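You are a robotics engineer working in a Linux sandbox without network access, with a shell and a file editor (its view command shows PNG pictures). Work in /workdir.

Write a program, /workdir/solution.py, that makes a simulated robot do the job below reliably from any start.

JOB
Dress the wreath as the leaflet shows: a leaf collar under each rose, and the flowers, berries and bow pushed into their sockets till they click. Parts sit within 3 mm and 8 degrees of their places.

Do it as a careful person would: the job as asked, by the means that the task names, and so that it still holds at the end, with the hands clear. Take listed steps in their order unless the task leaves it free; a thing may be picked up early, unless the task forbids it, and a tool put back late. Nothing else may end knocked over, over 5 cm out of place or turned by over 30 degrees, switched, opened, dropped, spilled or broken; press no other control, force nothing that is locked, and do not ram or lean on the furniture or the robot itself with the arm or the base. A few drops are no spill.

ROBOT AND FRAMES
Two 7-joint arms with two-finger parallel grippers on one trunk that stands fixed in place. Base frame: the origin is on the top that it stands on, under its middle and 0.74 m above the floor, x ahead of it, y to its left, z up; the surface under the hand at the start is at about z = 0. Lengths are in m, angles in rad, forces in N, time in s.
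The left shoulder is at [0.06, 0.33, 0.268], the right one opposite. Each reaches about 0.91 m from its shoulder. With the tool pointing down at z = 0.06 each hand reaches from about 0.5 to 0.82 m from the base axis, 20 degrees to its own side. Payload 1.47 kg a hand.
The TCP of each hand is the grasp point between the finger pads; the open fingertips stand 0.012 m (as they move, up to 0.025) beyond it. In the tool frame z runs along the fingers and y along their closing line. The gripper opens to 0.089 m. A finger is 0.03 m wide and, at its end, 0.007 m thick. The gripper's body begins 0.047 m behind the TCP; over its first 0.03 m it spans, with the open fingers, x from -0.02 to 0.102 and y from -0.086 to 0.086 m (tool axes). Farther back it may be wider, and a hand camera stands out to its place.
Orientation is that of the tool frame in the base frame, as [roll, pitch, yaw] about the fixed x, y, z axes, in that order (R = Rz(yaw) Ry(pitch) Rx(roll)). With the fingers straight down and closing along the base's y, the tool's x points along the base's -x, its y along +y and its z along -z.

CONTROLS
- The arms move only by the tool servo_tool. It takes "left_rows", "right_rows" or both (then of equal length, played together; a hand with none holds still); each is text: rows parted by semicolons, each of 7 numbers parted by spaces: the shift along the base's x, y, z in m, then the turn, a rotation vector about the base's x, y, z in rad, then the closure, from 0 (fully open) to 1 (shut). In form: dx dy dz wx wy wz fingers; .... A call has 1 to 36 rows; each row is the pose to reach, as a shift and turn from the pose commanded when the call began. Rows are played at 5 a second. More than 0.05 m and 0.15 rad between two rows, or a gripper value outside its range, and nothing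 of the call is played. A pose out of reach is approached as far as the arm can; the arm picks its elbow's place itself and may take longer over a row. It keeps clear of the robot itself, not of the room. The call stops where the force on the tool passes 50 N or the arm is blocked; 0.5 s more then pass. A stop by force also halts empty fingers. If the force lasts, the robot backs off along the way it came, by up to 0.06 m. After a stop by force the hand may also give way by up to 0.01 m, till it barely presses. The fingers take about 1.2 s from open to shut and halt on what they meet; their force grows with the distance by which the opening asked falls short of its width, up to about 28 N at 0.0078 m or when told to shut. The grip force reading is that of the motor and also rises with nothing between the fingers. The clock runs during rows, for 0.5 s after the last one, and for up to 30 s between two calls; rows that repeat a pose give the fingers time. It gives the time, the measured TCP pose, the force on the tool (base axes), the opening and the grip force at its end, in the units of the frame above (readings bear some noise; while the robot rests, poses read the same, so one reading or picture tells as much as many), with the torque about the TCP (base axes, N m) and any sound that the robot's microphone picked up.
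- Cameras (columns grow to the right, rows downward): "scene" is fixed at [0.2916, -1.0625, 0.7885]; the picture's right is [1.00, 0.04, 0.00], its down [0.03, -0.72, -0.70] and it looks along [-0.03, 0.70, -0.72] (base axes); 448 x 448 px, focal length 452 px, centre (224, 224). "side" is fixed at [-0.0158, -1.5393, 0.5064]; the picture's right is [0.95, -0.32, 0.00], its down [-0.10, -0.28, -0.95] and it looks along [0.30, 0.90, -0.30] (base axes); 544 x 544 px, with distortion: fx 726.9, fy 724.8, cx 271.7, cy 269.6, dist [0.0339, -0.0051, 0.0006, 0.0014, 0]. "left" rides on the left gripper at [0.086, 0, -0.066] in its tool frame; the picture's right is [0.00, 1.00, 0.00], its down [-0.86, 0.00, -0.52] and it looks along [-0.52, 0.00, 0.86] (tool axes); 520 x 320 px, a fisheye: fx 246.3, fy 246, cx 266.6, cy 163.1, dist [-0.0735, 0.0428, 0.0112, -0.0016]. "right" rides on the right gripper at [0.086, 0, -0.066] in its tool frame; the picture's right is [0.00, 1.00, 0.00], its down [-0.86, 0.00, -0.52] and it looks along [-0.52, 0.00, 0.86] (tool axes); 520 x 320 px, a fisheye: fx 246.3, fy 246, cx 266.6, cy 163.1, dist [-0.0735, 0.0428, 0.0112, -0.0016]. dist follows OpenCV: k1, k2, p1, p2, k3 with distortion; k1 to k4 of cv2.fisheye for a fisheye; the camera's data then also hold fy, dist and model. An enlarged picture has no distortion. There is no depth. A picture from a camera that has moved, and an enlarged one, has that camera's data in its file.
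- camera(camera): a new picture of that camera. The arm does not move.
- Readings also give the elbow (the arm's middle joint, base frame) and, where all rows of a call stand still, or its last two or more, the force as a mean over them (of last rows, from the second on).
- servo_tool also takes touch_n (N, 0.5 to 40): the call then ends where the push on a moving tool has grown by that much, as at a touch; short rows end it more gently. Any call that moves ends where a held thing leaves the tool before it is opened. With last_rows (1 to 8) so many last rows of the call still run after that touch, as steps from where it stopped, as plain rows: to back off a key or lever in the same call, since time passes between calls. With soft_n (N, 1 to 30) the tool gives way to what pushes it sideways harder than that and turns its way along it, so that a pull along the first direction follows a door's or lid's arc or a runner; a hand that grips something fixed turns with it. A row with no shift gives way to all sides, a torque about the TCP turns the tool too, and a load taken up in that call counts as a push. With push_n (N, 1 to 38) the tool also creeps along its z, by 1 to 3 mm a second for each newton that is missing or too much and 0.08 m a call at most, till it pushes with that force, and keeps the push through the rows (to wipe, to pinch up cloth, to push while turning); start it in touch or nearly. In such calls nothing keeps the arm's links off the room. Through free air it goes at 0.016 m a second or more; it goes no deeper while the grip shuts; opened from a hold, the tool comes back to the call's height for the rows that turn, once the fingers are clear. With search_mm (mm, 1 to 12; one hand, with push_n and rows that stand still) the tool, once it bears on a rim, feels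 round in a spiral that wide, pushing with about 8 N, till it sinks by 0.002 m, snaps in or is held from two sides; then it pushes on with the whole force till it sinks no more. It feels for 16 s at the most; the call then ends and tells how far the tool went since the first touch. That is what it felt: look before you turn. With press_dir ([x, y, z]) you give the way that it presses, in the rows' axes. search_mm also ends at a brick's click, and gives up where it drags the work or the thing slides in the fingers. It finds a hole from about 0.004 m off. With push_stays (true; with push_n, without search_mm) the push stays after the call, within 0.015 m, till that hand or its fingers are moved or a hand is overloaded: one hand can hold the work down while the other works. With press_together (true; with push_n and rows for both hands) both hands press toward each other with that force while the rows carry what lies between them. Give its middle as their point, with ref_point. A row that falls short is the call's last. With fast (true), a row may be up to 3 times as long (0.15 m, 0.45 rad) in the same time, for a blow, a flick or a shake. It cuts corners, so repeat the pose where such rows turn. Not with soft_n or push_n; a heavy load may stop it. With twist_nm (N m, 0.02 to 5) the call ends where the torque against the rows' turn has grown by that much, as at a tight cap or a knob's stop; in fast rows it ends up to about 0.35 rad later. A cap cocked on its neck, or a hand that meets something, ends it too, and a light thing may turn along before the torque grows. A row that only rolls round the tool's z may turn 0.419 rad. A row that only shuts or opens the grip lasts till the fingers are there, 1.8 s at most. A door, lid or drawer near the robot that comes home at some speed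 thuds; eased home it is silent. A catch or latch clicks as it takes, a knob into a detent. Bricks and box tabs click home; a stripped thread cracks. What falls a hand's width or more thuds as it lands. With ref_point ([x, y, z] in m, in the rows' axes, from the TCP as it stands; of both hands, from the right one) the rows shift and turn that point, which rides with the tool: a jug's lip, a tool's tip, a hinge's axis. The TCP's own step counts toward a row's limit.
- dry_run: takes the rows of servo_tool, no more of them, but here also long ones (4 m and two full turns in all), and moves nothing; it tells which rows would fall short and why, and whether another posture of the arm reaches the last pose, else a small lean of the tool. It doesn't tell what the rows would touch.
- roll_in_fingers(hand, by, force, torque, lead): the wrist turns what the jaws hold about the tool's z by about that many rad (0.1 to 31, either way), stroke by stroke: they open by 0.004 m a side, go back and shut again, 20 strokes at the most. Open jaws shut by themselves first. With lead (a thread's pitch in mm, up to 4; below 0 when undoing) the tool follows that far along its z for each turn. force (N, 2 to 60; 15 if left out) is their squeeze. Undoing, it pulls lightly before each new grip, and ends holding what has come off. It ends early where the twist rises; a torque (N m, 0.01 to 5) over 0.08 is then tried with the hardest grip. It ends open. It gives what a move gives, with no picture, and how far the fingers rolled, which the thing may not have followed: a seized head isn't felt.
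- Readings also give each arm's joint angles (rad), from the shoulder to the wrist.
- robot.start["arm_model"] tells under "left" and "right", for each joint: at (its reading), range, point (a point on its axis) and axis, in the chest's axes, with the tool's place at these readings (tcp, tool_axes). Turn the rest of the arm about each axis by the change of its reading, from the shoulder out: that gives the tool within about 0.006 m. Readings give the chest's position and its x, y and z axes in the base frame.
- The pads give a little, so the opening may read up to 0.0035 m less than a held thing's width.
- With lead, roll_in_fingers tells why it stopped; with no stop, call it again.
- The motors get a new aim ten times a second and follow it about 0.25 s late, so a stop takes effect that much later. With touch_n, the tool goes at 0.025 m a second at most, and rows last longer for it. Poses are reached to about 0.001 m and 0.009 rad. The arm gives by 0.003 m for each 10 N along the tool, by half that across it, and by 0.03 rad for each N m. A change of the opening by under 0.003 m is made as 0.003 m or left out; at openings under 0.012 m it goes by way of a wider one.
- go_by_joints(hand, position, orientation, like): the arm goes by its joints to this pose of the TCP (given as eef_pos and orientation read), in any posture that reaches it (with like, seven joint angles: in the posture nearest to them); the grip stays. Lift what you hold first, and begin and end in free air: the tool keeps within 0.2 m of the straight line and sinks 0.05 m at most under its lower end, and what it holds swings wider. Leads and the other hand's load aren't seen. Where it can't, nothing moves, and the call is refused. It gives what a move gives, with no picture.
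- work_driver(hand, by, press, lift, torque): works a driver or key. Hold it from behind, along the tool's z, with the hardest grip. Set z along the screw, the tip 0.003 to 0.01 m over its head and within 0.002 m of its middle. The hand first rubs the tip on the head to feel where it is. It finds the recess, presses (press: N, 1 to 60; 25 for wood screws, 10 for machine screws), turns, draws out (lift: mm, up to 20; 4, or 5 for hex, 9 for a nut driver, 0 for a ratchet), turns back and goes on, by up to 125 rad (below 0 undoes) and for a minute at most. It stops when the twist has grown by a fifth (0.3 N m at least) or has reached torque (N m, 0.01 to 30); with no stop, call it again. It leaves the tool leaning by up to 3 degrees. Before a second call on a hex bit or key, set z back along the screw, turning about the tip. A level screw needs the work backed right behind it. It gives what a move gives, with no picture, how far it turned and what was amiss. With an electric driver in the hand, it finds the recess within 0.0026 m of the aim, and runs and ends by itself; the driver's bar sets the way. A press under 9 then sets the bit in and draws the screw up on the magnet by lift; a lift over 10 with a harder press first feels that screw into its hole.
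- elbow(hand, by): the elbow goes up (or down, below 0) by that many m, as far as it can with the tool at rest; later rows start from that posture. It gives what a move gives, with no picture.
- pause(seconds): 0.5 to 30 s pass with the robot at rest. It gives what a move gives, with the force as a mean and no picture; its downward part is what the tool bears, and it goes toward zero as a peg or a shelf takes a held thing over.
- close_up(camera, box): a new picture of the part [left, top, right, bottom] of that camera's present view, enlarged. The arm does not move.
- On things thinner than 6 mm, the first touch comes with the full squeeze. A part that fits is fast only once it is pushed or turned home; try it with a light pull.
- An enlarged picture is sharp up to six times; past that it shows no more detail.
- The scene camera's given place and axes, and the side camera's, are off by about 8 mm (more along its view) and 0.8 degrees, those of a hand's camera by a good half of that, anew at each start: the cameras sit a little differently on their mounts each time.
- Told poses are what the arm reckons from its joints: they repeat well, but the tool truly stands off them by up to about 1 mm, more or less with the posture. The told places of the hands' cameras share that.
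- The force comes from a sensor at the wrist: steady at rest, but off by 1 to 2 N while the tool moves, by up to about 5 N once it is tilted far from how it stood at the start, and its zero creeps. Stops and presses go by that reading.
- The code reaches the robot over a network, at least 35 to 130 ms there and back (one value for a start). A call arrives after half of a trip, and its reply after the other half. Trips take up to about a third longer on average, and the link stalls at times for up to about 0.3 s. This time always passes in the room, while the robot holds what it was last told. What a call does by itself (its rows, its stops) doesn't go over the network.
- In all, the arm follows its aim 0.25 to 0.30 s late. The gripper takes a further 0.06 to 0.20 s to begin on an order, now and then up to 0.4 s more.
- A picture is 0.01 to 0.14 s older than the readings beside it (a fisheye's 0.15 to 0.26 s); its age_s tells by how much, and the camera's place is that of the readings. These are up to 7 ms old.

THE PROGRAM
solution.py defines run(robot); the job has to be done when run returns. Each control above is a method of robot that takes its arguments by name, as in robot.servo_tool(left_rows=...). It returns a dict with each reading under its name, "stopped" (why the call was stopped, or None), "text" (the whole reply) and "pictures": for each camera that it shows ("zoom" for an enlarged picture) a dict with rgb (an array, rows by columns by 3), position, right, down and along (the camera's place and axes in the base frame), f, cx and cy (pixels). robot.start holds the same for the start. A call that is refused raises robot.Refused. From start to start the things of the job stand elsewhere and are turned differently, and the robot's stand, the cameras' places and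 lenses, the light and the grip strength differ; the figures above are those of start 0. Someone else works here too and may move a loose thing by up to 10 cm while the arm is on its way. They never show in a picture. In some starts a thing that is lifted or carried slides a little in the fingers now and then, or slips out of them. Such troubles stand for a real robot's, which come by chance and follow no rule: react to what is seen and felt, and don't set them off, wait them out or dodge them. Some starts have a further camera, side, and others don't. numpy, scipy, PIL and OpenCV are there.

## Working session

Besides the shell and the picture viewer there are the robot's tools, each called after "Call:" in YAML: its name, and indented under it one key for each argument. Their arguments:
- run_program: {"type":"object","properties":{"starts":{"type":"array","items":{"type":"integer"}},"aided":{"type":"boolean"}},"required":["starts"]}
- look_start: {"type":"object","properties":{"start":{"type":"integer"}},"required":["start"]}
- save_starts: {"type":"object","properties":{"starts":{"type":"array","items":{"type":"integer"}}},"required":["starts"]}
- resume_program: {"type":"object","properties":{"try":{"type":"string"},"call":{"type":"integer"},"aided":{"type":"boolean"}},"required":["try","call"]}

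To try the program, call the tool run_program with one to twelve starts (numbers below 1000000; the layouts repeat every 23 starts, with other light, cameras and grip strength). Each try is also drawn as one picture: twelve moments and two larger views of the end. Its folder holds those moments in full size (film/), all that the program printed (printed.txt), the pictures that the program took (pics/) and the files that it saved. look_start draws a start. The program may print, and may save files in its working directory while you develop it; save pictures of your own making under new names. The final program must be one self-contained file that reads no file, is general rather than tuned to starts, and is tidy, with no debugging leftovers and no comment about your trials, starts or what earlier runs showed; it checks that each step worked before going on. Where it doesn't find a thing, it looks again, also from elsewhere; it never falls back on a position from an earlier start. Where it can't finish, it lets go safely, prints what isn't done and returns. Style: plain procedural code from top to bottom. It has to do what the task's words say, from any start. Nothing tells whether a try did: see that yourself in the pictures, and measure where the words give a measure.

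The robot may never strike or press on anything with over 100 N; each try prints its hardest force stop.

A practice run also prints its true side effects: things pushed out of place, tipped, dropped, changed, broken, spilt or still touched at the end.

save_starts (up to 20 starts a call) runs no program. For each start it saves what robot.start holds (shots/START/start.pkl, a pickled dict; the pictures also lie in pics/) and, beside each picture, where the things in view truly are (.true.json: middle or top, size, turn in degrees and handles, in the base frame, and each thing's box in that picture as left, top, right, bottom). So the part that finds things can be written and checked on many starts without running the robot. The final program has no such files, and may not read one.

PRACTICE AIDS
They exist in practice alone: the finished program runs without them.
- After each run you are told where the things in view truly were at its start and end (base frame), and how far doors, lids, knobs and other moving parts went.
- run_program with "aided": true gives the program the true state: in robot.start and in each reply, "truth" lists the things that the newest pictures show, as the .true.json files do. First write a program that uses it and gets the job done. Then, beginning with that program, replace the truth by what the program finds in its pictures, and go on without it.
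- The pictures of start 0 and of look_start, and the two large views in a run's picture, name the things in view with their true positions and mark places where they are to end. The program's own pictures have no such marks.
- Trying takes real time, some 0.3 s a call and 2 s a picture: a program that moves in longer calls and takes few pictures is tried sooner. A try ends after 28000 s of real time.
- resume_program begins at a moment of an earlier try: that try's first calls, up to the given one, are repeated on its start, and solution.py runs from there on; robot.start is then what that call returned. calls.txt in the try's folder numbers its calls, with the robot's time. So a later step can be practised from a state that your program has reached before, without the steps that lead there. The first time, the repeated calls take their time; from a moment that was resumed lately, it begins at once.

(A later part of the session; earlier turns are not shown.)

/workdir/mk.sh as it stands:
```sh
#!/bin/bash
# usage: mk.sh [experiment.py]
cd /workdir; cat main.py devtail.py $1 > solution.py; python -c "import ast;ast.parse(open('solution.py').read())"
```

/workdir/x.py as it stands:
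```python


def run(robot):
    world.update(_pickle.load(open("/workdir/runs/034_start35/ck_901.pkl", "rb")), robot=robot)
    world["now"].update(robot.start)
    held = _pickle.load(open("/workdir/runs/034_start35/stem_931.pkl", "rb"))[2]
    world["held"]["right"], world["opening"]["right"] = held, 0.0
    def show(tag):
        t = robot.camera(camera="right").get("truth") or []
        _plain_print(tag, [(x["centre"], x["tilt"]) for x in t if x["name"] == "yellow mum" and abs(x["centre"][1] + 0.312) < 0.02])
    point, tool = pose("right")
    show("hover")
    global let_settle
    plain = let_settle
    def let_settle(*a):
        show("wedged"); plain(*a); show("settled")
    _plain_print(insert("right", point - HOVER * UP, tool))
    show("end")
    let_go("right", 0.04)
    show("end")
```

```bash
cd /workdir && sed -n 900,1382p main.py
```

```text
            cams.append(snap(hand, point, radius) if radius else snap(hand))
            wrist = chosen[1]
    return cams


def spread(directions):
    gaps = [np.linalg.norm(a - b) for a, b in itertools.combinations(directions, 2)]
    return min(gaps) + sum(gaps)


def survey(first):
    """Notes roughly where all the loose parts are. Each survey looks from other sides."""
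    cams = []
    for y in (-0.34, 0, 0.3):
        cams += views_of("right", kit([0, y, 0.02]), 0.15, 0.3, None, first)
    if cams:
        world["parts"] = spot(cams, world["origin"], (0.36, 0.64))
    print("   survey", len(cams), [(p["kind"], *p["point"][:2].round(2).tolist()) for p in world["parts"]])


def look(hand, point, first):
    """Fits all the loose parts near the point. False if the hand cannot get a good look."""
    cams = views_of(hand, np.r_[point[:2], 0.03], 0.14, 0.19, 0.13, first)
    if len(cams) < 2:
        return False
    fitted = [fit(part["kind"], cams, part["point"]) for part in spot(cams, point, 0.12)]
    found = []
    for part in sorted(fitted, key=lambda part: -part["score"]):
        is_new = all(np.linalg.norm(part["point"] - other["point"]) > 0.025 for other in found)
        if is_new and part["score"] > 0.35 and 0 < part["point"][2] < 0.11 and is_loose(part):
            found.append(part)
    world["parts"] = found + [old for old in world["parts"] if apart(old["point"], point) > 0.07
                              and all(apart(old["point"], new["point"]) > 0.025 for new in found)]
    print("   look", hand, [describe(p) for p in fitted])
    return True


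def describe(p):
    return "%s %s %.0fdeg %.2f" % (p["kind"], (p["point"] * 1000).round(1), np.degrees(np.arccos(np.clip(p["axes"][2, 2], -1, 1))), p.get("score", 0))


# ---------------------------------------------------------------- picking up and putting down

# How far the tool may lean with its camera above it and with its camera under it, and at a socket.
MOST_LEAN, LEAST_LEAN, SOCKET_LEAN = 1.1, -0.63, 0.9


def boxes_for(width):
    return hand_boxes(width + 0.012, fingertip(width))


def backed_off(point, axes):
    return point + axes[:, 2] * 0.055 / axes[2, 2]


def gripped(part, tcp, tool):
    """The part in the tool's frame once the fingers have centred it."""
    return {"kind": part["kind"], "point": (part["point"] - tcp) @ tool * [1, 0, 1], "axes": tool.T @ part["axes"]}


def tool_for(held, point, axes):
    """The tool's pose that puts the held part at a pose."""
    tool = axes @ held["axes"].T
    return point - tool @ held["point"], tool


def insertions(hand, held, socket, others, least):
    """The tool's poses, clear and in reach, at which the held part is home in the socket."""
    kind, seat = held["kind"], seated(held["kind"], socket)
    if lean_of(held["axes"].T) > SOCKET_LEAN:
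        return iter(())
    options = [(0, *tool_for(held, seat["point"], seat["axes"] @ turn(UP * spin)))
               for spin in circle(1 if kind == "bow" else 36)]
    return choices(hand, options, boxes_for(WIDTH[kind]), obstacles(seat["point"], others), least)


def will_fit(hand, held, socket, others):
    """Whether the hand can serve the socket with this grip, with room and reach to spare."""
    spare = 0.015 * unit((kit(SOCKETS[socket]) - shoulder(hand)) * [1, 1, 0])
    return any(is_in_reach(hand, point + spare, tool) and is_in_reach(hand, point - spare, tool)
               for point, tool in insertions(hand, held, socket, others, 0.003))


def grasps(hand, part, socket, others):
    """Ways to grip a part across its axis. Those that serve the socket cost least, then those that right it most."""
    kind, axes, options, serves = part["kind"], part["axes"], [], {}
    if kind != "bow":
        axes = swing(UP, axes[:, 2]) @ turn(UP * (bearing(axes[:, 2]) + np.pi / 2))
    for spin in circle(2 if kind == "bow" else 24):
        for askew in (0, 0.2, -0.2) if kind == "collar" else np.arange(-18, 18) * np.pi / 18:
            tool, key = axes @ facing(spin + np.pi / 2, askew), (askew, spin * (kind == "bow"))
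            if lean_of(tool) > MOST_LEAN:
                continue
            depths = np.array(DEPTHS[kind]) - {"collar": 0.015, "bow": 0.009}.get(kind, 0) * abs(np.sin(askew))
            points = [part["point"] - (fingertip(WIDTH[kind]) - depth) * tool[:, 2] for depth in depths]
            if key not in serves:
                serves[key] = will_fit(hand, gripped(part, points[0], tool), socket, others)
            cost = abs(askew) if serves[key] else 2 + 2 * max(0.1 * abs(askew), askew - MOST_LEAN, LEAST_LEAN - askew)
            cost += 0.5 * lean_of(tool) + 0.5 * max(0, lean_of(tool) - 0.5) + 0.7 * abs(tool[2, 1])
            for rank, point in enumerate(points):
                for side in (0,) if kind == "bow" else (0, 0.006, -0.006):
                    options.append((cost + 0.15 * rank + 30 * abs(side), point + side * tool[:, 0], tool))
    return options


def let_go(hand, width):
    """Opens just enough and draws the fingers back along themselves."""
    world["held"][hand] = None
    grip(hand, min(max(width, width_of(hand)) + 0.011, OPEN))
    tcp, tool = aim(hand)
    follow(hand, backed_off(tcp, tool), tool, step=0.015)


def lifting_force(hand):
    return -world["now"][hand + "_ft_force"][2]


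def lift(hand, unladen):
    """Lifts the held part. It weighs next to nothing, so if it feels heavy it is caught, and is put back."""
    point, tool = aim(hand)
    shift(hand, 0.03 * UP, step=0.008)
    if lifting_force(hand) < unladen + 1.5 or not holds(hand):
        return True
    print("   heavy", unladen, lifting_force(hand))
    held = world["held"][hand]
    follow(hand, point, tool, step=0.003, touch_n=6)
    let_go(hand, WIDTH[held["kind"]])
    world["parts"].append({"kind": held["kind"], "point": point + tool @ held["point"], "axes": tool @ held["axes"], "score": 1})
    return False


def is_still_there(hand, part, least, tolerance):
    views = [view(snap(hand, part["point"], 0.07), part["kind"], part["point"], 0.5 * MM)]
    score, point, _ = climb(part["kind"], views, part["point"], part["axes"], 0.002, 0.0002, 2)
    print("   check", round(score, 2), ((point - part["point"]) * 1000).round(1))
    return score > least and apart(point, part["point"]) < tolerance


def pick(hand, part, socket, failures):
    """Picks the part up for the socket. None if the hand has no way to it, else whether it worked."""
    width, others = WIDTH[part["kind"]], [other for other in world["parts"] if other is not part]
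    least = 0.0015 - 0.001 * failures
    ways = choices(hand, grasps(hand, part, socket, others), boxes_for(width), obstacles(part["point"], others), least)
    for point, axes in itertools.islice(ways, 25):
        if travel(hand, backed_off(point, axes), axes, [(point, axes)]):
            break
    else:
        return None
    print("   grasp lean %.0f askew %.0f room %.1f" % (np.degrees(lean_of(axes)), np.degrees(lean_of(part["axes"].T @ axes)), 1000 * room(boxes_for(width), point, axes, obstacles(part["point"], others))))
    grip(hand, width + 0.012)
    if not failures and not is_still_there(hand, part, 0.15, 0.005):
        return False
    unladen = lifting_force(hand)
    follow(hand, point, axes, step=0.005, touch_n=4)
    print("   reached", ((pose(hand)[0] - point) * 1000).round(1))
    if not is_at(hand, point, axes, 0.004) or not 0.6 < grip(hand, 0.0) / width < 1.2:
        print("   no grip", width_of(hand))
        let_go(hand, width)
        return False
    print("   width", width_of(hand), world["now"][hand + "_ft_force"])
    world["held"][hand] = gripped(part, *pose(hand))
    world["parts"] = others
    return lift(hand, unladen)


def lay_down(hand):
    """Puts the held part on a free place of the board, as nearly upright as the hand can lean."""
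    held, boxes, stands = world["held"][hand], boxes_for(width_of(hand)), []
    for lean, sideways in itertools.product(np.arange(-1.1, 1.11, 0.1), (0, 0.15, -0.15, 0.4, -0.4, 0.7, -0.7)):
        tool = facing(0, lean) @ turn([sideways, 0, 0])
        part_low, hand_low = (corners(held) @ tool[2]).min(), box_corners(boxes, 0, tool)[..., 2].min()
        low = min(part_low, hand_low - 0.004)
        cost = np.arccos(np.clip(tool[2] @ held["axes"][:, 2], -1, 1)) + 40 * (part_low - low) + 0.1 * abs(sideways)
        if lean_of(tool) < MOST_LEAN + 0.01 and part_low - low < 0.025:
            stands += [(cost, low, turn(UP * spin) @ tool) for spin in circle(24)]
    places = kit(plane(np.array([0, 0.29, BOARD_TOP]), (0.1, 0.06), 0.02).reshape(-1, 3))
    taken = [part["point"] for part in world["parts"]] + [world["origin"]]
    for _ in range(4):
        space = np.min([apart(places, point) for point in taken], 0)
        place = places[np.argmax(np.minimum(space, 0.12) - 0.05 * apart(places, kit([0, 0.27, 0])))]
        taken.append(place)
        options = [(cost, place - tool @ held["point"] * [1, 1, 0] - low * UP, tool) for cost, low, tool in stands]
        for point, tool in itertools.islice(choices(hand, options, boxes, obstacles(place, world["parts"]), 0.002), 40):
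            if travel(hand, point + 0.03 * UP, tool, [(point, tool), (backed_off(point, tool), tool)]):
                follow(hand, point - 0.003 * UP, tool, step=0.003, touch_n=3)
                print("   laid down, lean %.0f, tilt %.0f, height %.1f" % (np.degrees(lean_of(tool)), np.degrees(np.arccos(np.clip(tool[2] @ held["axes"][:, 2], -1, 1))), 1000 * (pose(hand)[0] - point)[2]))
                if holds(hand) and pose(hand)[0][2] < point[2] + 0.015:
                    let_go(hand, WIDTH[held["kind"]])
                    world["parts"].append({"kind": held["kind"], "point": place + 0.02 * UP, "axes": np.eye(3), "score": 1})
            if not holds(hand):
                return
            if world["now"]["stopped"]:
                break


# ---------------------------------------------------------------- fitting a part to the wreath

# Heights over a part's seat: clear of the socket, standing on its rim, and well inside it.
HOVER, ON_RIM, INSIDE = 0.020, 0.013, 0.009


def station():
    """A point over the free end of the board, and the pose from which the left camera sees it against bare wood."""
    options = []
    for point in kit([(x, y, 0.125) for x in (0.08, 0.04, 0.0) for y in (0.39, 0.35)]):
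        outward = bearing(point - shoulder("right"))
        back, watcher = facing(outward, 0.62)[:, 0], facing(outward, -0.18)
        eye = point + 0.315 * back - watcher @ world["lens"]["left"]["position"]
        behind = point - back * (point[2] - 0.04) / back[2]
        if is_in_reach("left", eye, watcher):
            options.append((min([0.075] + [apart(behind, part["point"]) for part in world["parts"]]), point, eye, watcher))
    return max(options, key=lambda option: option[0])[1:]


def measure():
    """Measures how the part sits in the right hand: the left camera watches its stem while the hand rolls."""
    held, cams, (middle, eye, watcher) = world["held"]["right"], [], station()
    open_wide("left")
    if not (is_at("left", eye, watcher, 0.005) or travel("left", eye, watcher)):
        return False
    rolls = np.array([-1.57, 1.57, 2.8] if held["axes"][0, 2] > 0.1 else [-1.57, 0, 1.57])
    for roll in rolls * (1 if joints_of("right")[6] < 0 else -1):
        tool = facing(bearing(middle - shoulder("right")), 0.42) @ turn(UP * roll)
        if not (holds("right") and travel("right", middle - tool @ held["point"], tool)):
            return False
        cams.append(seen_from(snap("left", middle + 0.01 * tool[:, 2], 0.056), *pose("right")))
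    part = fit_stem(held, cams, width_of("right")) if holds("right") else None
    if part:
        world["held"]["right"] = part
    return part is not None


def finger_mask(v, width, sides):
    """Where a view in the tool's frame shows the ends of the fingers on these sides."""
    mask = np.zeros(v["tints"].shape[:2], np.float32)
    for side, (thick, short) in itertools.product(sides, ((0.007, 0), (0.013, 0.0105))):
        box = list(itertools.product((0.0155, -0.0155), side * (width / 2 + np.array([0, thick])),
                                     fingertip(width) - np.array([short, 0.05])))
        cv2.fillConvexPoly(mask, cv2.convexHull(np.rint(project(v, box) * 16).astype(np.int32)), 1, shift=4)
    return mask


def stem_views(cams, kind, width):
    """Views of a held part. The arms reckon a little differently, so the views are set right by the fingers."""
    res, edge, views, agreement = 0.25 * MM, 32, [], 0
    for cam in cams:
        v = view(cam, kind, fingertip(width) * UP, res, is_held=True)
        a, b, light = cv2.split(v["tints"])
        black = ramp(-light - 1.3, 0.8) * ramp(0.3 - abs(a - 0.05), 0.1)
        mask = finger_mask(v, width, (1, -1))
        ends = abs(np.arange(len(mask)) - v["centre"][1])[:, None] < 0.022 / res
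        template = ((blur(mask, 2) - blur(mask, 8)) * ends)[edge:-edge, edge:-edge]
        agreement += cv2.matchTemplate(black, template, cv2.TM_CCORR) * abs(unit(cam["position"])[1])
        views.append(v | {"dark": 2 * ramp(-light - 0.6, 0.8) * ramp(a + 0.1, 0.2) - 1})
    for v in views:
        v["centre"] = v["centre"] + cv2.minMaxLoc(agreement)[3] - edge
        front = finger_mask(v, width, [side for side in (1, -1) if side * v["position"][1] > -0.1])
        v["dark"] = blur(v["dark"] * (1 - cv2.dilate(front, np.ones((5, 5)))), 0.0006 / res)
    return views


def stem_contrast(v, tips, ways):
    """For each guess at the stem, how much darker it is than what lies beside it and beyond its tip."""
    along, aside, weights = np.transpose(
        [(h, side * r, w) for h in range(2, 14, 2) for side in (1, -1) for r, w in ((1.5, 1), (3.5, -1))]
        + [(1, 0, 4), (-1, 0, -4)])
    across = np.cross(ways, tips - v["position"])
    across /= np.linalg.norm(across, axis=1)[:, None]
    points = tips[:, None] + MM * (along[:, None] * ways[:, None] + aside[:, None] * across[:, None])
    uv = project(v, points).astype(np.float32)
    return cv2.remap(v["dark"], uv[..., 0], uv[..., 1], cv2.INTER_LINEAR) @ weights / abs(weights).sum()


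def fit_stem(held, cams, width):
    """The held part's pose in the hand, from its stem. None if the pictures do not show the stem plainly."""
    kind, views = held["kind"], stem_views(cams, held["kind"], width)

    def best_of(tips, tops):
        ways = (tops - tips) / np.linalg.norm(tops - tips, axis=1)[:, None]
        strain = (tips + MIDDLE[kind] * ways - held["point"]) / [0.03, 0.015, 0.05]
        i = np.argmax(sum(stem_contrast(v, tips, ways) for v in views) - (strain ** 2).sum(1))
        return tips[i], ways[i]

    cube = np.array(list(itertools.product(np.arange(-0.018, 0.0181, 0.0015), repeat=3)))
    tip, way = best_of(held["point"] - MIDDLE[kind] * held["axes"][:, 2] + cube, held["point"])
    moves = np.array(list(itertools.product((0, 1, -1), repeat=6)))
    for step in np.repeat([0.001, 0.0005, 0.0002, 0.0001], 4):
        tip, way = best_of(tip + step * moves[:, :3], tip + 0.012 * way + step * moves[:, 3:])
    contrasts = [stem_contrast(v, tip[None], way[None])[0] for v in views]
    point, axes = tip + MIDDLE[kind] * way, swing(held["axes"][:, 2], way) @ held["axes"]
    if kind == "bow":
        axes = max((axes @ turn(UP * a) for a in np.arange(-0.3, 0.3, 0.01)), key=lambda r: match(kind, views, point, r))
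    print("   measured", kind, "moved", ((point - held["point"]) * 1000).round(1), "turned", np.degrees(turn_between(held["axes"], axes)).round(),
          "contrast", np.round(contrasts, 2), "aside", (views[0]["centre"] - np.array(views[0]["dark"].shape) // 2) * 0.25)
    return {"kind": kind, "point": point, "axes": axes} if min(contrasts) > 0.2 and np.mean(contrasts) > 0.4 else None


def sight(hand, socket):
    """How far off its place the hand's own camera sees the socket, from straight above. None if it sees none."""
    top, tools = kit(SOCKETS[socket]), [facing(angle) for angle in circle(8)]
    if not holds(hand):
        open_wide(hand)
    options = [(0, top + 0.115 * UP - 0.07 * tool[:, 0], tool) for tool in tools]
    for point, tool in itertools.islice(choices(hand, options, outline(hand), world["tall"], 0.01), 3):
        found = find_socket(snap(hand, top, 0.035), top, 0.012) if travel(hand, point, tool) else None
        print("   sight", socket, None if found is None else ((found - top) * 1000).round(1))
        if found is not None:
            return found - top
    return None


def insert(hand, home, tool):
    """Lowers the held part from above its socket to the pose home. True if it went on, or clicked in."""
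    kind, unladen = world["held"][hand]["kind"], lifting_force(hand)

    def lower(depth, step, force):
        said = follow(hand, home + aside - depth * UP, tool, step=step, touch_n=force)["text"]
        print("   probe", force, "height %.1f" % (1000 * (pose(hand)[0] - home)[2]), "snap" in said)
        return (pose(hand)[0] - home)[2], "snap" in said

    for aside in [np.zeros(3)] + [0.0015 * heading(n * np.pi / 3) for n in (0, 2, 4, 1, 3, 5)]:
        if aside.any():
            follow(hand, home + aside + HOVER * UP, tool)
        height, clicked = lower(0.0005, 0.0015, 4)
        if kind != "collar" and ON_RIM > height > INSIDE and holds(hand):
            height, clicked = lower(0.0005, 0.001, 10)
        if height < INSIDE or not holds(hand):
            break
    if kind == "collar" and height < INSIDE and holds(hand):
        return True
    for force in (11, 17, 17, 24):
        if height < INSIDE and holds(hand) and not clicked:
            if force == 24 or (force > 11 and height > 0.0025):
                let_settle(hand, home + aside + 0.001 * UP)
            height, clicked = lower(0.009, 0.001, force)
    if not clicked:
        lift(hand, unladen)
    return clicked


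def let_settle(hand, point):
    """Loosens the grip so that a stem wedged askew in its socket can stand straight, and grips again at the point."""
    grip(hand, width_of(hand) + 0.006)
    follow(hand, point, aim(hand)[1], step=0.0015, touch_n=3)
    print("   settled", grip(hand, 0.0))


def fit_to_wreath(hand, socket, offset):
    """Puts the held part in its socket, which was seen this far off its place. True if it is home."""
    kind = world["held"][hand]["kind"]
    for attempt in range(1 if kind == "collar" else 3):
        if not (holds(hand) and any(insertions(hand, world["held"][hand], socket, world["parts"], 0))):
            return False
        if kind != "collar" and not measure():
            return False
        offset = sight(hand, socket) if attempt or offset is None else offset
        if offset is None or not holds(hand):
            return False
        for point, tool in itertools.islice(insertions(hand, world["held"][hand], socket, world["parts"], 0.001), 12):
            home = point + offset
            if travel(hand, home + HOVER * UP, tool, [(home, tool), (backed_off(home, tool), tool)]) or not holds(hand):
                break
        else:
            return False
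        print("   socket", socket, "lean %.0f" % np.degrees(lean_of(tool)))
        if holds(hand) and insert(hand, home, tool):
            part = seated(kind, socket)
            if kind == "collar":
                part["axes"] = tool @ world["held"][hand]["axes"]
            let_go(hand, WIDTH[kind])
            world["done"].append(part)
            print("%s in socket %d at %.0f s" % (kind, socket, world["now"]["clock"]))
            return kind != "collar" or has_collar(hand, socket, offset)
    return False


def has_collar(hand, socket, offset):
    """Looks whether the socket's collar sits round it. One that does not is to be found and fitted again."""
    collar = next(part for part in world["done"] if part["socket"] == socket)
    others = [part for part in world["done"] if part is not collar]
    world["done"] = others
    if is_still_there(hand, collar | {"point": collar["point"] + offset}, 0.6, 0.003):
        world["done"] = others + [collar]
        return True
    world["fallen"] = "collar", collar["point"]
    return False


def open_jobs(kinds):
    """The parts of these kinds that are still to be fitted, each with its socket."""
    jobs = [(kind, socket) for kind in kinds for socket, shown in enumerate(LAYOUT)
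            if shown == kind or (kind == "collar" and shown in ROSES)]
    return [job for job in jobs if all(job != (part["kind"], part["socket"]) for part in world["done"])]


def fetch(hand, part, failures):
    """Tries to bring the part to its socket. None if the hand has no way to it, else whether it got hold of it."""
    kind = part["kind"]
    socket = (max if hand == "left" else min)(socket for _, socket in open_jobs([kind]))
    can_fit = hand == "right" or kind == "collar"
    offset = sight(hand, socket) if can_fit else None
    if kind in ROSES and offset is not None and not has_collar(hand, socket, offset):
        return True
    if not look(hand, part["point"], 0.25 * failures):
        return None
    near = [other for other in world["parts"] if other["kind"] == kind and apart(other["point"], part["point"]) < 0.04]
    if not near:
        return False
    part = min(near, key=lambda other: apart(other["point"], part["point"]))
    picked = pick(hand, part, socket, failures)
    if holds(hand) and can_fit:
        fit_to_wreath(hand, socket, offset)
    if holds(hand):
        lay_down(hand)
    return picked


def find_fallen():
    """Looks for a part that has slipped out of the fingers: first where it fell, then everywhere."""
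    (kind, point), world["fallen"] = world["fallen"], None
    known = [part["point"] for part in world["parts"] if part["kind"] == kind]
    look("right", point, 0) or look("left", point, 0)
    if not any(part["kind"] == kind and all(apart(part["point"], old) > 0.03 for old in known) for part in world["parts"]):
        survey(0.35)


def dress():
    """Fits the parts, always one of the leaflet's first step that is not finished."""
    tried, surveys, idle, most = [], 0, 0, 0

    def failures(part):
        return sum(old["kind"] == part["kind"] and apart(old["point"], part["point"]) < 0.03 for old in tried)

    def rank(part):
        is_on_wreath = apart(part["point"], world["origin"]) < 0.16
        return (-min(part["score"], 0.7), failures(part), not is_on_wreath, kinds.index(part["kind"]),
                apart(part["point"], kit([0, 0.15, 0])))

    while any(map(open_jobs, STEPS)) and not any(world["held"].values()) and idle < 25 and surveys < 5:
        kinds, idle = [kind for kind, _ in next(filter(None, map(open_jobs, STEPS)))], idle + 1
        if world["fallen"]:
            find_fallen()
        world["parts"] = list(filter(is_loose, world["parts"]))
        wanted = [part for part in world["parts"] if part["kind"] in kinds and failures(part) < 4]
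        if not wanted:
            surveys += 1
            survey(0.7 * surveys)
            continue
        part = min(wanted, key=rank)
        print(describe(part), failures(part))
        far = part["kind"] == "collar" and in_kit(part["point"])[1] > 0.36
        for hand in ("left", "right") if far else ("right", "left"):
            picked = fetch(hand, part, failures(part))
            if picked is not None:
                break
        if not picked:
            tried.append(part)
        if len(world["done"]) > most:
            surveys, idle, most = 0, 0, len(world["done"])


def begin(robot):
    start, hands = robot.start, ("left", "right")
    world.update(robot=robot, now=dict(start), arms=start["arm_model"], axes=np.eye(3), parts=[], done=[],
                 offset=dict.fromkeys(hands, np.zeros(3)), mount=dict.fromkeys(hands, np.zeros(6)),
                 opening=dict.fromkeys(hands, OPEN), held=dict.fromkeys(hands), fallen=None)
    world["aim"] = {hand: pose(hand) for hand in hands}
    world["lens"] = {hand: seen_from(camera(start["pictures"][hand]), *pose(hand)) for hand in hands}
    world["parked"] = {hand: balls(hand, posture(hand, *parking(hand))) for hand in hands}


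def run(robot):
    begin(robot)
    if set_up():
        survey(0.0)
        dress()
    for hand in OTHER:
        if holds(hand):
            shift(hand, (BOARD_TOP - pose(hand)[0][2]) * UP, step=0.005, touch_n=3)
            let_go(hand, width_of(hand))
        travel(hand, *parking(hand))
    left_over = ["%s at socket %d" % job for step in STEPS for job in open_jobs(step)]
    print("Not done: " + ", ".join(left_over) if left_over else "The wreath is dressed.")
```

```bash
cd /workdir && cat devtail.py; sed -i 's/ck_900.pkl/ck_901.pkl/' x.py; ls runs/034_start35/ck_9*; ./mk.sh x.py
```

```text
# ---- development logging (not part of the final program)
import pickle as _pickle, time as _time
_plain_call, _plain_run, _count = call, run, [0]
_CAP = [2600]


class _TimeUp(Exception):
    pass


def run(robot):
    try:
        _plain_run(robot)
        _inspect(robot)
    except _TimeUp:
        print("left over at the dev cap", [job for step in STEPS for job in open_jobs(step)])


def call(name, **arguments):
    _count[0] += 1
    if world["now"]["clock"] > _CAP[0]:
        raise _TimeUp()
    reply = _plain_call(name, **arguments)
    import traceback
    who = ">".join(f.name for f in traceback.extract_stack()[-9:-1] if f.filename.endswith("solution.py") and f.name not in ("run", "follow"))
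    now = world["now"]
    with open("log.txt", "a") as f:
        short = {k: (np.round(v, 3).tolist() if isinstance(v, list) else v if len(str(v)) < 70 else "%d rows, last %s" % (v.count(";") + 1, v.split(";")[-1])) for k, v in arguments.items()}
        f.write("#%d %.1f %s %s %s\n" % (_count[0], now["clock"], who, name, short))
        if name == "dry_run":
            if "every row" not in reply["text"]:
                f.write("    " + reply["text"][:400].replace("\n", " | ") + "\n")
        elif name not in ("camera", "close_up", "pause"):
            for hand in ("left", "right"):
                if hand + "_rows" in arguments or arguments.get("hand") == hand:
                    f.write("    %s pos %s rpy %s F %s T %s w %s q %s\n" % (hand, now[hand + "_eef_pos"], now[hand + "_orientation"], now[hand + "_ft_force"], now[hand + "_wrist_torque"], now[hand + "_grip_width"], now[hand + "_joint angles"]))
            for line in reply["text"].split("\n"):
                if not line.startswith(("left_", "right_", "clock", "chest", "stops so far", "left joints", "right joints")):
                    f.write("    | " + line[:300] + "\n")
    if "leant" in reply["text"] or "blocked" in reply["text"] or "passed its limit" in reply["text"]:
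        print("   !!! call", _count[0], who, [l[:150] for l in reply["text"].split("\n") if "leant" in l or "stopped" in l])
    return reply


_plain_print = print


def print(*a):
    if str(a[0]).startswith(("Not done", "The wreath", "left over", "   !!!")):
        _plain_print("#%d" % _count[0], *a)
    with open("out.txt", "a") as f:
        _plain_print("#%d" % _count[0], *a, file=f)
    with open("log.txt", "a") as f:
        _plain_print("  >>>", *a, file=f)


_plain_look, _plain_fit_stem, _plain_set_up = look, fit_stem, set_up


def _small(cams):
    return [c | {"tints": c["tints"].astype(np.float16)} for c in cams]


def look(*a):
    w = {k: v for k, v in world.items() if k not in ("robot", "now", "lens")}
    w["now"] = {k: v for k, v in world["now"].items() if k != "pictures"}
    w["lens"] = {h: c | {"tints": np.zeros(c["tints"].shape[:2] + (0,))} for h, c in world["lens"].items()}
    _pickle.dump(w, open("ck_%d.pkl" % _count[0], "wb"))
    return _plain_look(*a)


def fit_stem(held, cams, width):
    part = _plain_fit_stem(held, cams, width)
    _pickle.dump((held, _small(cams), part, width), open("stem_%d.pkl" % _count[0], "wb"))
    return part


def resume_from(path):
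    def run(robot):
        world.update(_pickle.load(open("/workdir/runs/" + path, "rb")), robot=robot)
        world["now"].update(robot.start)
        _count[0] = int(path.split("_")[-1][:-4])
        dress()
        for hand in OTHER:
            travel(hand, *parking(hand))
        print("left over", [job for step in STEPS for job in open_jobs(step)])
        _inspect(robot)
    return run


def _inspect(robot):
    """Aided runs only: the true pose of every fitted part against its socket."""
    if "truth" not in robot.start:
        return
    seen = {}
    if travel("right", kit([0, 0, 0.25]) - 0.07 * facing(0)[:, 0], facing(0)):
        call("pause", seconds=0.5)
        snap("right", kit([0, 0, 0.04]), 0.19)
        for socket in range(14):
            snap("right", kit(SOCKETS[socket]), 0.03)
            for t in world["now"].get("truth") or []:
                seen[t["name"], tuple(t["centre"])] = t
    travel("right", *parking("right"))
    _pickle.dump((seen, world["origin"], world["axes"]), open("inspect.pkl", "wb"))
runs/034_start35/ck_901.pkl
runs/034_start35/ck_949.pkl
runs/034_start35/ck_964.pkl
runs/034_start35/ck_99.pkl
```

Call:
resume_program:
  try: "034_start35"
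  call: 935
  aided: true

```text
start 35: the program ran to its end; ended at 1340 s after 13 calls; force stops 0; side effects: none; picture: runs/036_start35/film.png
truly, at the start (base frame, m): leaf collar middle [0.168, 0.044, 0.016], turned 169.0 degrees; leaf collar middle [0.22, 0.152, 0.016], turned -73.0 degrees; leaf collar middle [0.39, -0.025, 0.016], turned -97.0 degrees; leaf collar middle [0.364, 0.183, 0.016], turned 101.0 degrees; leaf collar middle [0.491, 0.033, 0.016], turned 159.0 degrees; leaf collar middle [0.492, 0.202, 0.016], turned 100.0 degrees; yellow mum middle [0.171, -0.042, 0.029], turned 81.0 degrees; purple rose middle [0.465, -0.49, 0.034], turned -90.0 degrees; berry pick middle [0.233, -0.67, 0.031], turned -45.0 degrees; pink rose middle [0.4, -0.597, 0.032], turned 10.0 degrees; yellow mum middle [0.47, -0.07, 0.031], turned -90.0 degrees; cream rose middle [0.519, -0.685, 0.023], turned 79.0 degrees; berry pick middle [0.331, -0.584, 0.031], turned 50.0 degrees; cream rose middle [0.308, -0.713, 0.023], turned 167.0 degrees; yellow mum middle [0.19, -0.41, 0.031], turned -90.0 degrees; pink rose middle [0.335, -0.453, 0.032], turned 109.0 degrees
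truly, at the end (base frame, m): leaf collar middle [0.446, -0.295, 0.036], turned 174.0 degrees; leaf collar middle [0.447, -0.188, 0.036], turned -55.0 degrees; leaf collar middle [0.259, -0.349, 0.036], turned -65.0 degrees; leaf collar middle [0.26, -0.129, 0.036], turned 99.0 degrees; leaf collar middle [0.365, -0.365, 0.036], turned 150.0 degrees; leaf collar middle [0.367, -0.116, 0.036], turned 75.0 degrees; yellow mum middle [0.171, -0.042, 0.029], turned 81.0 degrees; purple rose middle [0.259, -0.35, 0.054], turned 18.0 degrees; berry pick middle [0.312, -0.111, 0.053], turned -7.0 degrees; pink rose middle [0.367, -0.116, 0.054], turned -106.0 degrees; yellow mum middle [0.22, -0.311, 0.051], turned 120.0 degrees; cream rose middle [0.446, -0.295, 0.054], turned 54.0 degrees; berry pick middle [0.459, -0.241, 0.053], turned -29.0 degrees; cream rose middle [0.447, -0.187, 0.054], turned 71.0 degrees; yellow mum middle [0.19, -0.41, 0.031], turned -90.0 degrees; pink rose middle [0.365, -0.365, 0.054], turned 7.0 degrees
hover [([0.221, -0.312, 0.07], 9)]
wedged [([0.221, -0.312, 0.057], 8)]
settled [([0.22, -0.311, 0.052], 0)]
True
end [([0.22, -0.311, 0.051], 0)]
end [([0.22, -0.311, 0.051], 0)]
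```

```bash
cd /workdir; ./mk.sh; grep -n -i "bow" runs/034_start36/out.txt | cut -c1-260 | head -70
```

```text
4:#64    survey 9 [('mum', 0.47, -0.07), ('mum', 0.19, -0.07), ('mum', 0.49, -0.47), ('purple', 0.31, -0.54), ('pink', 0.42, -0.46), ('mum', 0.2, -0.62), ('purple', 0.37, -0.71), ('berry', 0.22, -0.69), ('pink', 0.51, -0.57), ('collar', 0.33, 0.15), ('collar',
247:#925    look right ['mum [ 195.5 -617.7   36.5] 8deg 1.07', 'bow [ 157.4 -516.9   37.4] 34deg 1.32']
258:#956 bow [ 157.4 -516.9   37.4] 34deg 1.32 0
260:#971    look right ['bow [ 157.5 -517.1   36.6] 33deg 1.34', 'berry [ 257.9 -400.4   26. ] 135deg 0.38']
265:#984    lost the bow [ 0.392 -0.357  0.154]
266:#994    look right ['bow [ 481.8 -395.2   28.1] 146deg 1.37']
267:#994 bow [ 481.8 -395.2   28.1] 146deg 1.37 0
269:#1007    look right ['bow [ 481.4 -395.2   28. ] 146deg 1.62']
270:#1007 bow [ 481.4 -395.2   28. ] 146deg 1.62 1
272:#1020    look right ['bow [ 481.7 -395.2   27.8] 147deg 1.60']
273:#1020 bow [ 481.7 -395.2   27.8] 147deg 1.60 2
275:#1033    look right ['bow [ 481.6 -395.1   27.6] 146deg 1.61']
279:#1040 bow [ 481.6 -395.1   27.6] 146deg 1.61 3
281:#1055    look right ['bow [ 481.5 -394.5   27.9] 147deg 1.60']
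294:#1129    survey 9 [('bow', 0.48, -0.39), ('berry', 0.27, -0.4), ('cream', 0.07, 0.0), ('bow', 0.46, -0.36), ('berry', 0.42, 0.24)]
318:#1223 bow [ 462.4 -361.    60. ] 0deg 0.40 0
320:#1238    look right ['bow [ 481.5 -394.8   27.5] 146deg 1.64']
341:#1343    survey 9 [('bow', 0.48, -0.39), ('cream', 0.07, 0.01)]
342:#1373    survey 9 [('bow', 0.48, -0.39), ('cream', 0.08, -0.0)]
343:#1402    survey 9 [('bow', 0.48, -0.38), ('cream', 0.04, -0.01), ('cream', 0.01, -0.04)]
344:#1431    survey 9 [('bow', 0.48, -0.38), ('cream', 0.05, 0.01), ('cream', 0.01, 0.05), ('cream', 0.03, -0.04), ('cream', -0.01, -0.04)]
345:#1460    survey 9 [('bow', 0.48, -0.38), ('cream', 0.52, -0.39), ('cream', 0.04, 0.0), ('cream', -0.0, -0.04)]
346:#1464 Not done: bow at socket 0
```

```bash
cd /workdir && tail -60 runs/034_start38/out.txt | cut -c1-240
```

```text
#1057    measured mum moved [ 0.2 -0.2  1.1] turned [1. 1. 0.] contrast [0.69 0.66 0.78] aside [-0.75  1.75]
#1061    socket 13 lean 10
#1062    probe 4 height -0.4 False
#1063    probe 11 height -1.5 True
#1065 mum in socket 13 at 1585 s
#1065 berry [ 136.4 -252.2   27.5] 3deg 0.88 1
#1069    sight 11 [ 0.  -1.5  0. ]
#1078    look right ['berry [ 136.4 -251.7   27.8] 18deg 0.84', 'bow [ 201.  -282.    65.4] 51deg 0.22', 'bow [ 197.4 -242.6   62.8] 40deg 0.50']
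#1086    refused left [ 0.216 -0.224  0.153] [1.3  0.42 0.   1.71 0.   1.02 0.42] it found no way there; nothing moved
#1091    refused left [ 0.166 -0.127  0.262] [ 1.34 -0.02  0.    1.97 -0.    1.2  -0.76] it found no way there; nothing moved
#1094    look left ['berry [ 135.9 -251.7   28.1] 1deg 0.84', 'bow [ 192.5 -279.2   54. ] 52deg 0.33', 'bow [ 189.6 -241.7   47.3] 93deg 0.28']
#1095    refused left [ 0.155 -0.245  0.119] [1.3  0.49 0.   1.73 0.42 0.95 1.34] it found no way there; nothing moved
#1095 berry [ 135.9 -251.7   28.1] 1deg 0.84 2
#1102    sight 11 [-0.  -1.4  0. ]
#1111    look right ['berry [ 136.6 -252.3   26.9] 2deg 0.84', 'bow [ 196.8 -281.7   58.4] 64deg 0.24', 'bow [ 196.9 -242.5   63.9] 38deg 0.49']
#1120    refused left [ 0.206 -0.205  0.153] [ 1.3   0.35  0.    1.81 -0.    0.98  0.68] it found no way there; nothing moved
#1121    refused left [ 0.186 -0.156  0.232] [ 1.26  0.11  0.06  1.9  -0.    1.14 -1.06] it found no way there; nothing moved
#1122    refused left [ 0.219 -0.261  0.153] [1.31 0.55 0.   1.51 0.   1.08 2.41] it found no way there; nothing moved
#1122 berry [ 136.6 -252.3   26.9] 2deg 0.84 3
#1129    sight 11 [ 0.1 -1.4  0. ]
#1138    look right ['berry [ 136.1 -252.1   27.5] 16deg 0.85', 'bow [ 197.1 -282.1   55. ] 62deg 0.21', 'bow [ 197.1 -242.3   63. ] 39deg 0.49']
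#1146    refused left [ 0.168 -0.128  0.263] [ 1.34 -0.02  0.    1.96 -0.    1.2  -0.79] it found no way there; nothing moved
#1151    refused left [ 0.22  -0.241  0.153] [1.3  0.48 0.   1.62 0.   1.05 2.65] it found no way there; nothing moved
#1151    look left ['berry [ 136.  -250.4   29.5] 4deg 0.94', 'bow [ 193.7 -278.6   57.4] 46deg 0.30', 'bow [ 199.7 -246.4   52.7] 86deg 0.19']
#1152    refused left [ 0.156 -0.245  0.122] [1.29 0.51 0.   1.68 0.42 1.03 1.04] it found no way there; nothing moved
#1155    refused left [ 0.155 -0.246  0.122] [1.29 0.51 0.   1.68 0.42 1.03 1.04] it found no way there; nothing moved
#1156    refused left [ 0.157 -0.245  0.122] [1.28 0.51 0.   1.68 0.42 1.03 1.04] it found no way there; nothing moved
#1163    refused right [ 0.392 -0.57   0.255] [-0.63 -0.21  0.    2.19  0.    1.17 -0.8 ] it found no way there; nothing moved
#1164    refused right [ 0.319 -0.518  0.255] [-0.63 -0.53  0.    2.46  0.    1.22 -2.38] it found no way there; nothing moved
#1165    refused right [ 0.379 -0.541  0.255] [-0.58 -0.31  0.    2.28  0.    1.17 -1.28] it found no way there; nothing moved
#1166    refused right [ 0.352 -0.521  0.255] [-0.58 -0.43  0.    2.38  0.    1.19 -1.8 ] it found no way there; nothing moved
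#1167    refused right [ 0.389 -0.603  0.255] [-0.69 -0.16  0.    2.13  0.    1.16 -0.34] it found no way there; nothing moved
#1168    refused right [ 0.37  -0.63   0.255] [-0.77 -0.14  0.    2.12  0.    1.17  0.1 ] it found no way there; nothing moved
#1169    refused right [ 0.34  -0.644  0.255] [-0.84 -0.18  0.    2.16  0.    1.16  0.55] it found no way there; nothing moved
#1170    refused right [ 0.308 -0.64   0.255] [-0.9  -0.26  0.    2.23  0.    1.17  1.02] it found no way there; nothing moved
#1171    refused right [ 0.281 -0.621  0.255] [-0.92 -0.37  0.    2.33  0.    1.18  1.52] it found no way there; nothing moved
#1172    refused right [ 0.267 -0.592  0.255] [-0.9  -0.48  0.    2.42  0.    1.2   2.06] it found no way there; nothing moved
#1193    survey 6 [('cream', 0.06, 0.01), ('bow', 0.2, -0.27), ('berry', 0.13, -0.25), ('bow', 0.2, -0.21), ('bow', 0.16, -0.26), ('bow', 0.17, -0.22), ('berry', 0.15, -0.24)]
#1222    survey 9 [('berry', 0.14, -0.25), ('bow', 0.2, -0.27), ('cream', 0.06, 0.01), ('bow', 0.2, -0.21), ('bow', 0.16, -0.26), ('bow', 0.17, -0.22), ('berry', 0.17, -0.23)]
#1222 berry [ 172.3 -235.    60. ] 0deg 0.41 0
#1225    sight 11 [-0.5 -1.3  0. ]
#1235    look right ['berry [ 136.6 -252.2   27.3] 14deg 0.82', 'bow [ 196.5 -242.2   64.9] 37deg 0.39', 'bow [ 195.3 -282.    56. ] 80deg 0.13', 'cream [ 151. -266.   44.] 102deg 0.06', 'berry [ 179.8 -239.    43. ] 134deg -0.18']
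#1249    look left ['berry [ 136.3 -252.    28.3] 8deg 0.87', 'bow [ 193.8 -278.5   57.9] 57deg 0.26', 'bow [ 202.3 -244.8   60.3] 115deg 0.41', 'berry [ 179.1 -233.5   53.5] 109deg -0.12']
#1250    refused left [ 0.153 -0.241  0.123] [1.33 0.42 0.   1.84 0.34 0.83 1.29] it found no way there; nothing moved
#1251    refused left [ 0.153 -0.241  0.123] [1.33 0.42 0.   1.84 0.34 0.83 1.29] it found no way there; nothing moved
#1252    refused right [ 0.298 -0.636  0.255] [-0.91 -0.29  0.    2.26  0.    1.17  1.18] it found no way there; nothing moved
#1253    refused right [ 0.33  -0.517  0.255] [-0.61 -0.5   0.    2.43  0.    1.21 -2.18] it found no way there; nothing moved
#1254    refused right [ 0.385 -0.549  0.255] [-0.59 -0.28  0.    2.25  0.    1.17 -1.12] it found no way there; nothing moved
#1255    refused right [ 0.362 -0.526  0.255] [-0.58 -0.39  0.    2.35  0.    1.18 -1.63] it found no way there; nothing moved
#1256    refused right [ 0.298 -0.526  0.255] [-0.69 -0.58  0.    2.49  0.    1.23 -2.79] it found no way there; nothing moved
#1257    refused right [ 0.393 -0.581  0.255] [-0.65 -0.19  0.    2.17  0.    1.16 -0.65] it found no way there; nothing moved
#1258    refused right [ 0.385 -0.613  0.255] [-0.72 -0.15  0.    2.12  0.    1.17 -0.2 ] it found no way there; nothing moved
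#1259    refused right [ 0.361 -0.636  0.255] [-0.79 -0.15  0.    2.13  0.    1.16  0.25] it found no way there; nothing moved
#1260    refused right [ 0.33  -0.644  0.255] [-0.86 -0.2   0.    2.18  0.    1.16  0.7 ] it found no way there; nothing moved
#1261    refused right [ 0.275 -0.613  0.255] [-0.92 -0.41  0.    2.36  0.    1.19  1.69] it found no way there; nothing moved
#1262    refused right [ 0.347 -0.514  0.289] [-0.58 -0.47  0.    2.31  0.    1.3   0.25] it found no way there; nothing moved
#1283    survey 6 [('cream', 0.05, -0.01), ('berry', 0.13, -0.25), ('bow', 0.2, -0.27), ('bow', 0.2, -0.21), ('bow', 0.16, -0.26)]
#1312    survey 9 [('berry', 0.13, -0.25), ('cream', 0.04, 0.03), ('cream', 0.05, -0.0), ('bow', 0.2, -0.27), ('cream', 0.01, -0.05), ('bow', 0.2, -0.21), ('bow', 0.16, -0.26), ('cream', 0.55, -0.41)]
#1341    survey 9 [('berry', 0.14, -0.25), ('cream', 0.06, 0.01), ('bow', 0.2, -0.27), ('bow', 0.2, -0.21), ('bow', 0.17, -0.26), ('bow', 0.17, -0.22), ('cream', 0.16, -0.27), ('berry', 0.17, -0.23)]
#1345 Not done: berry at socket 11
```

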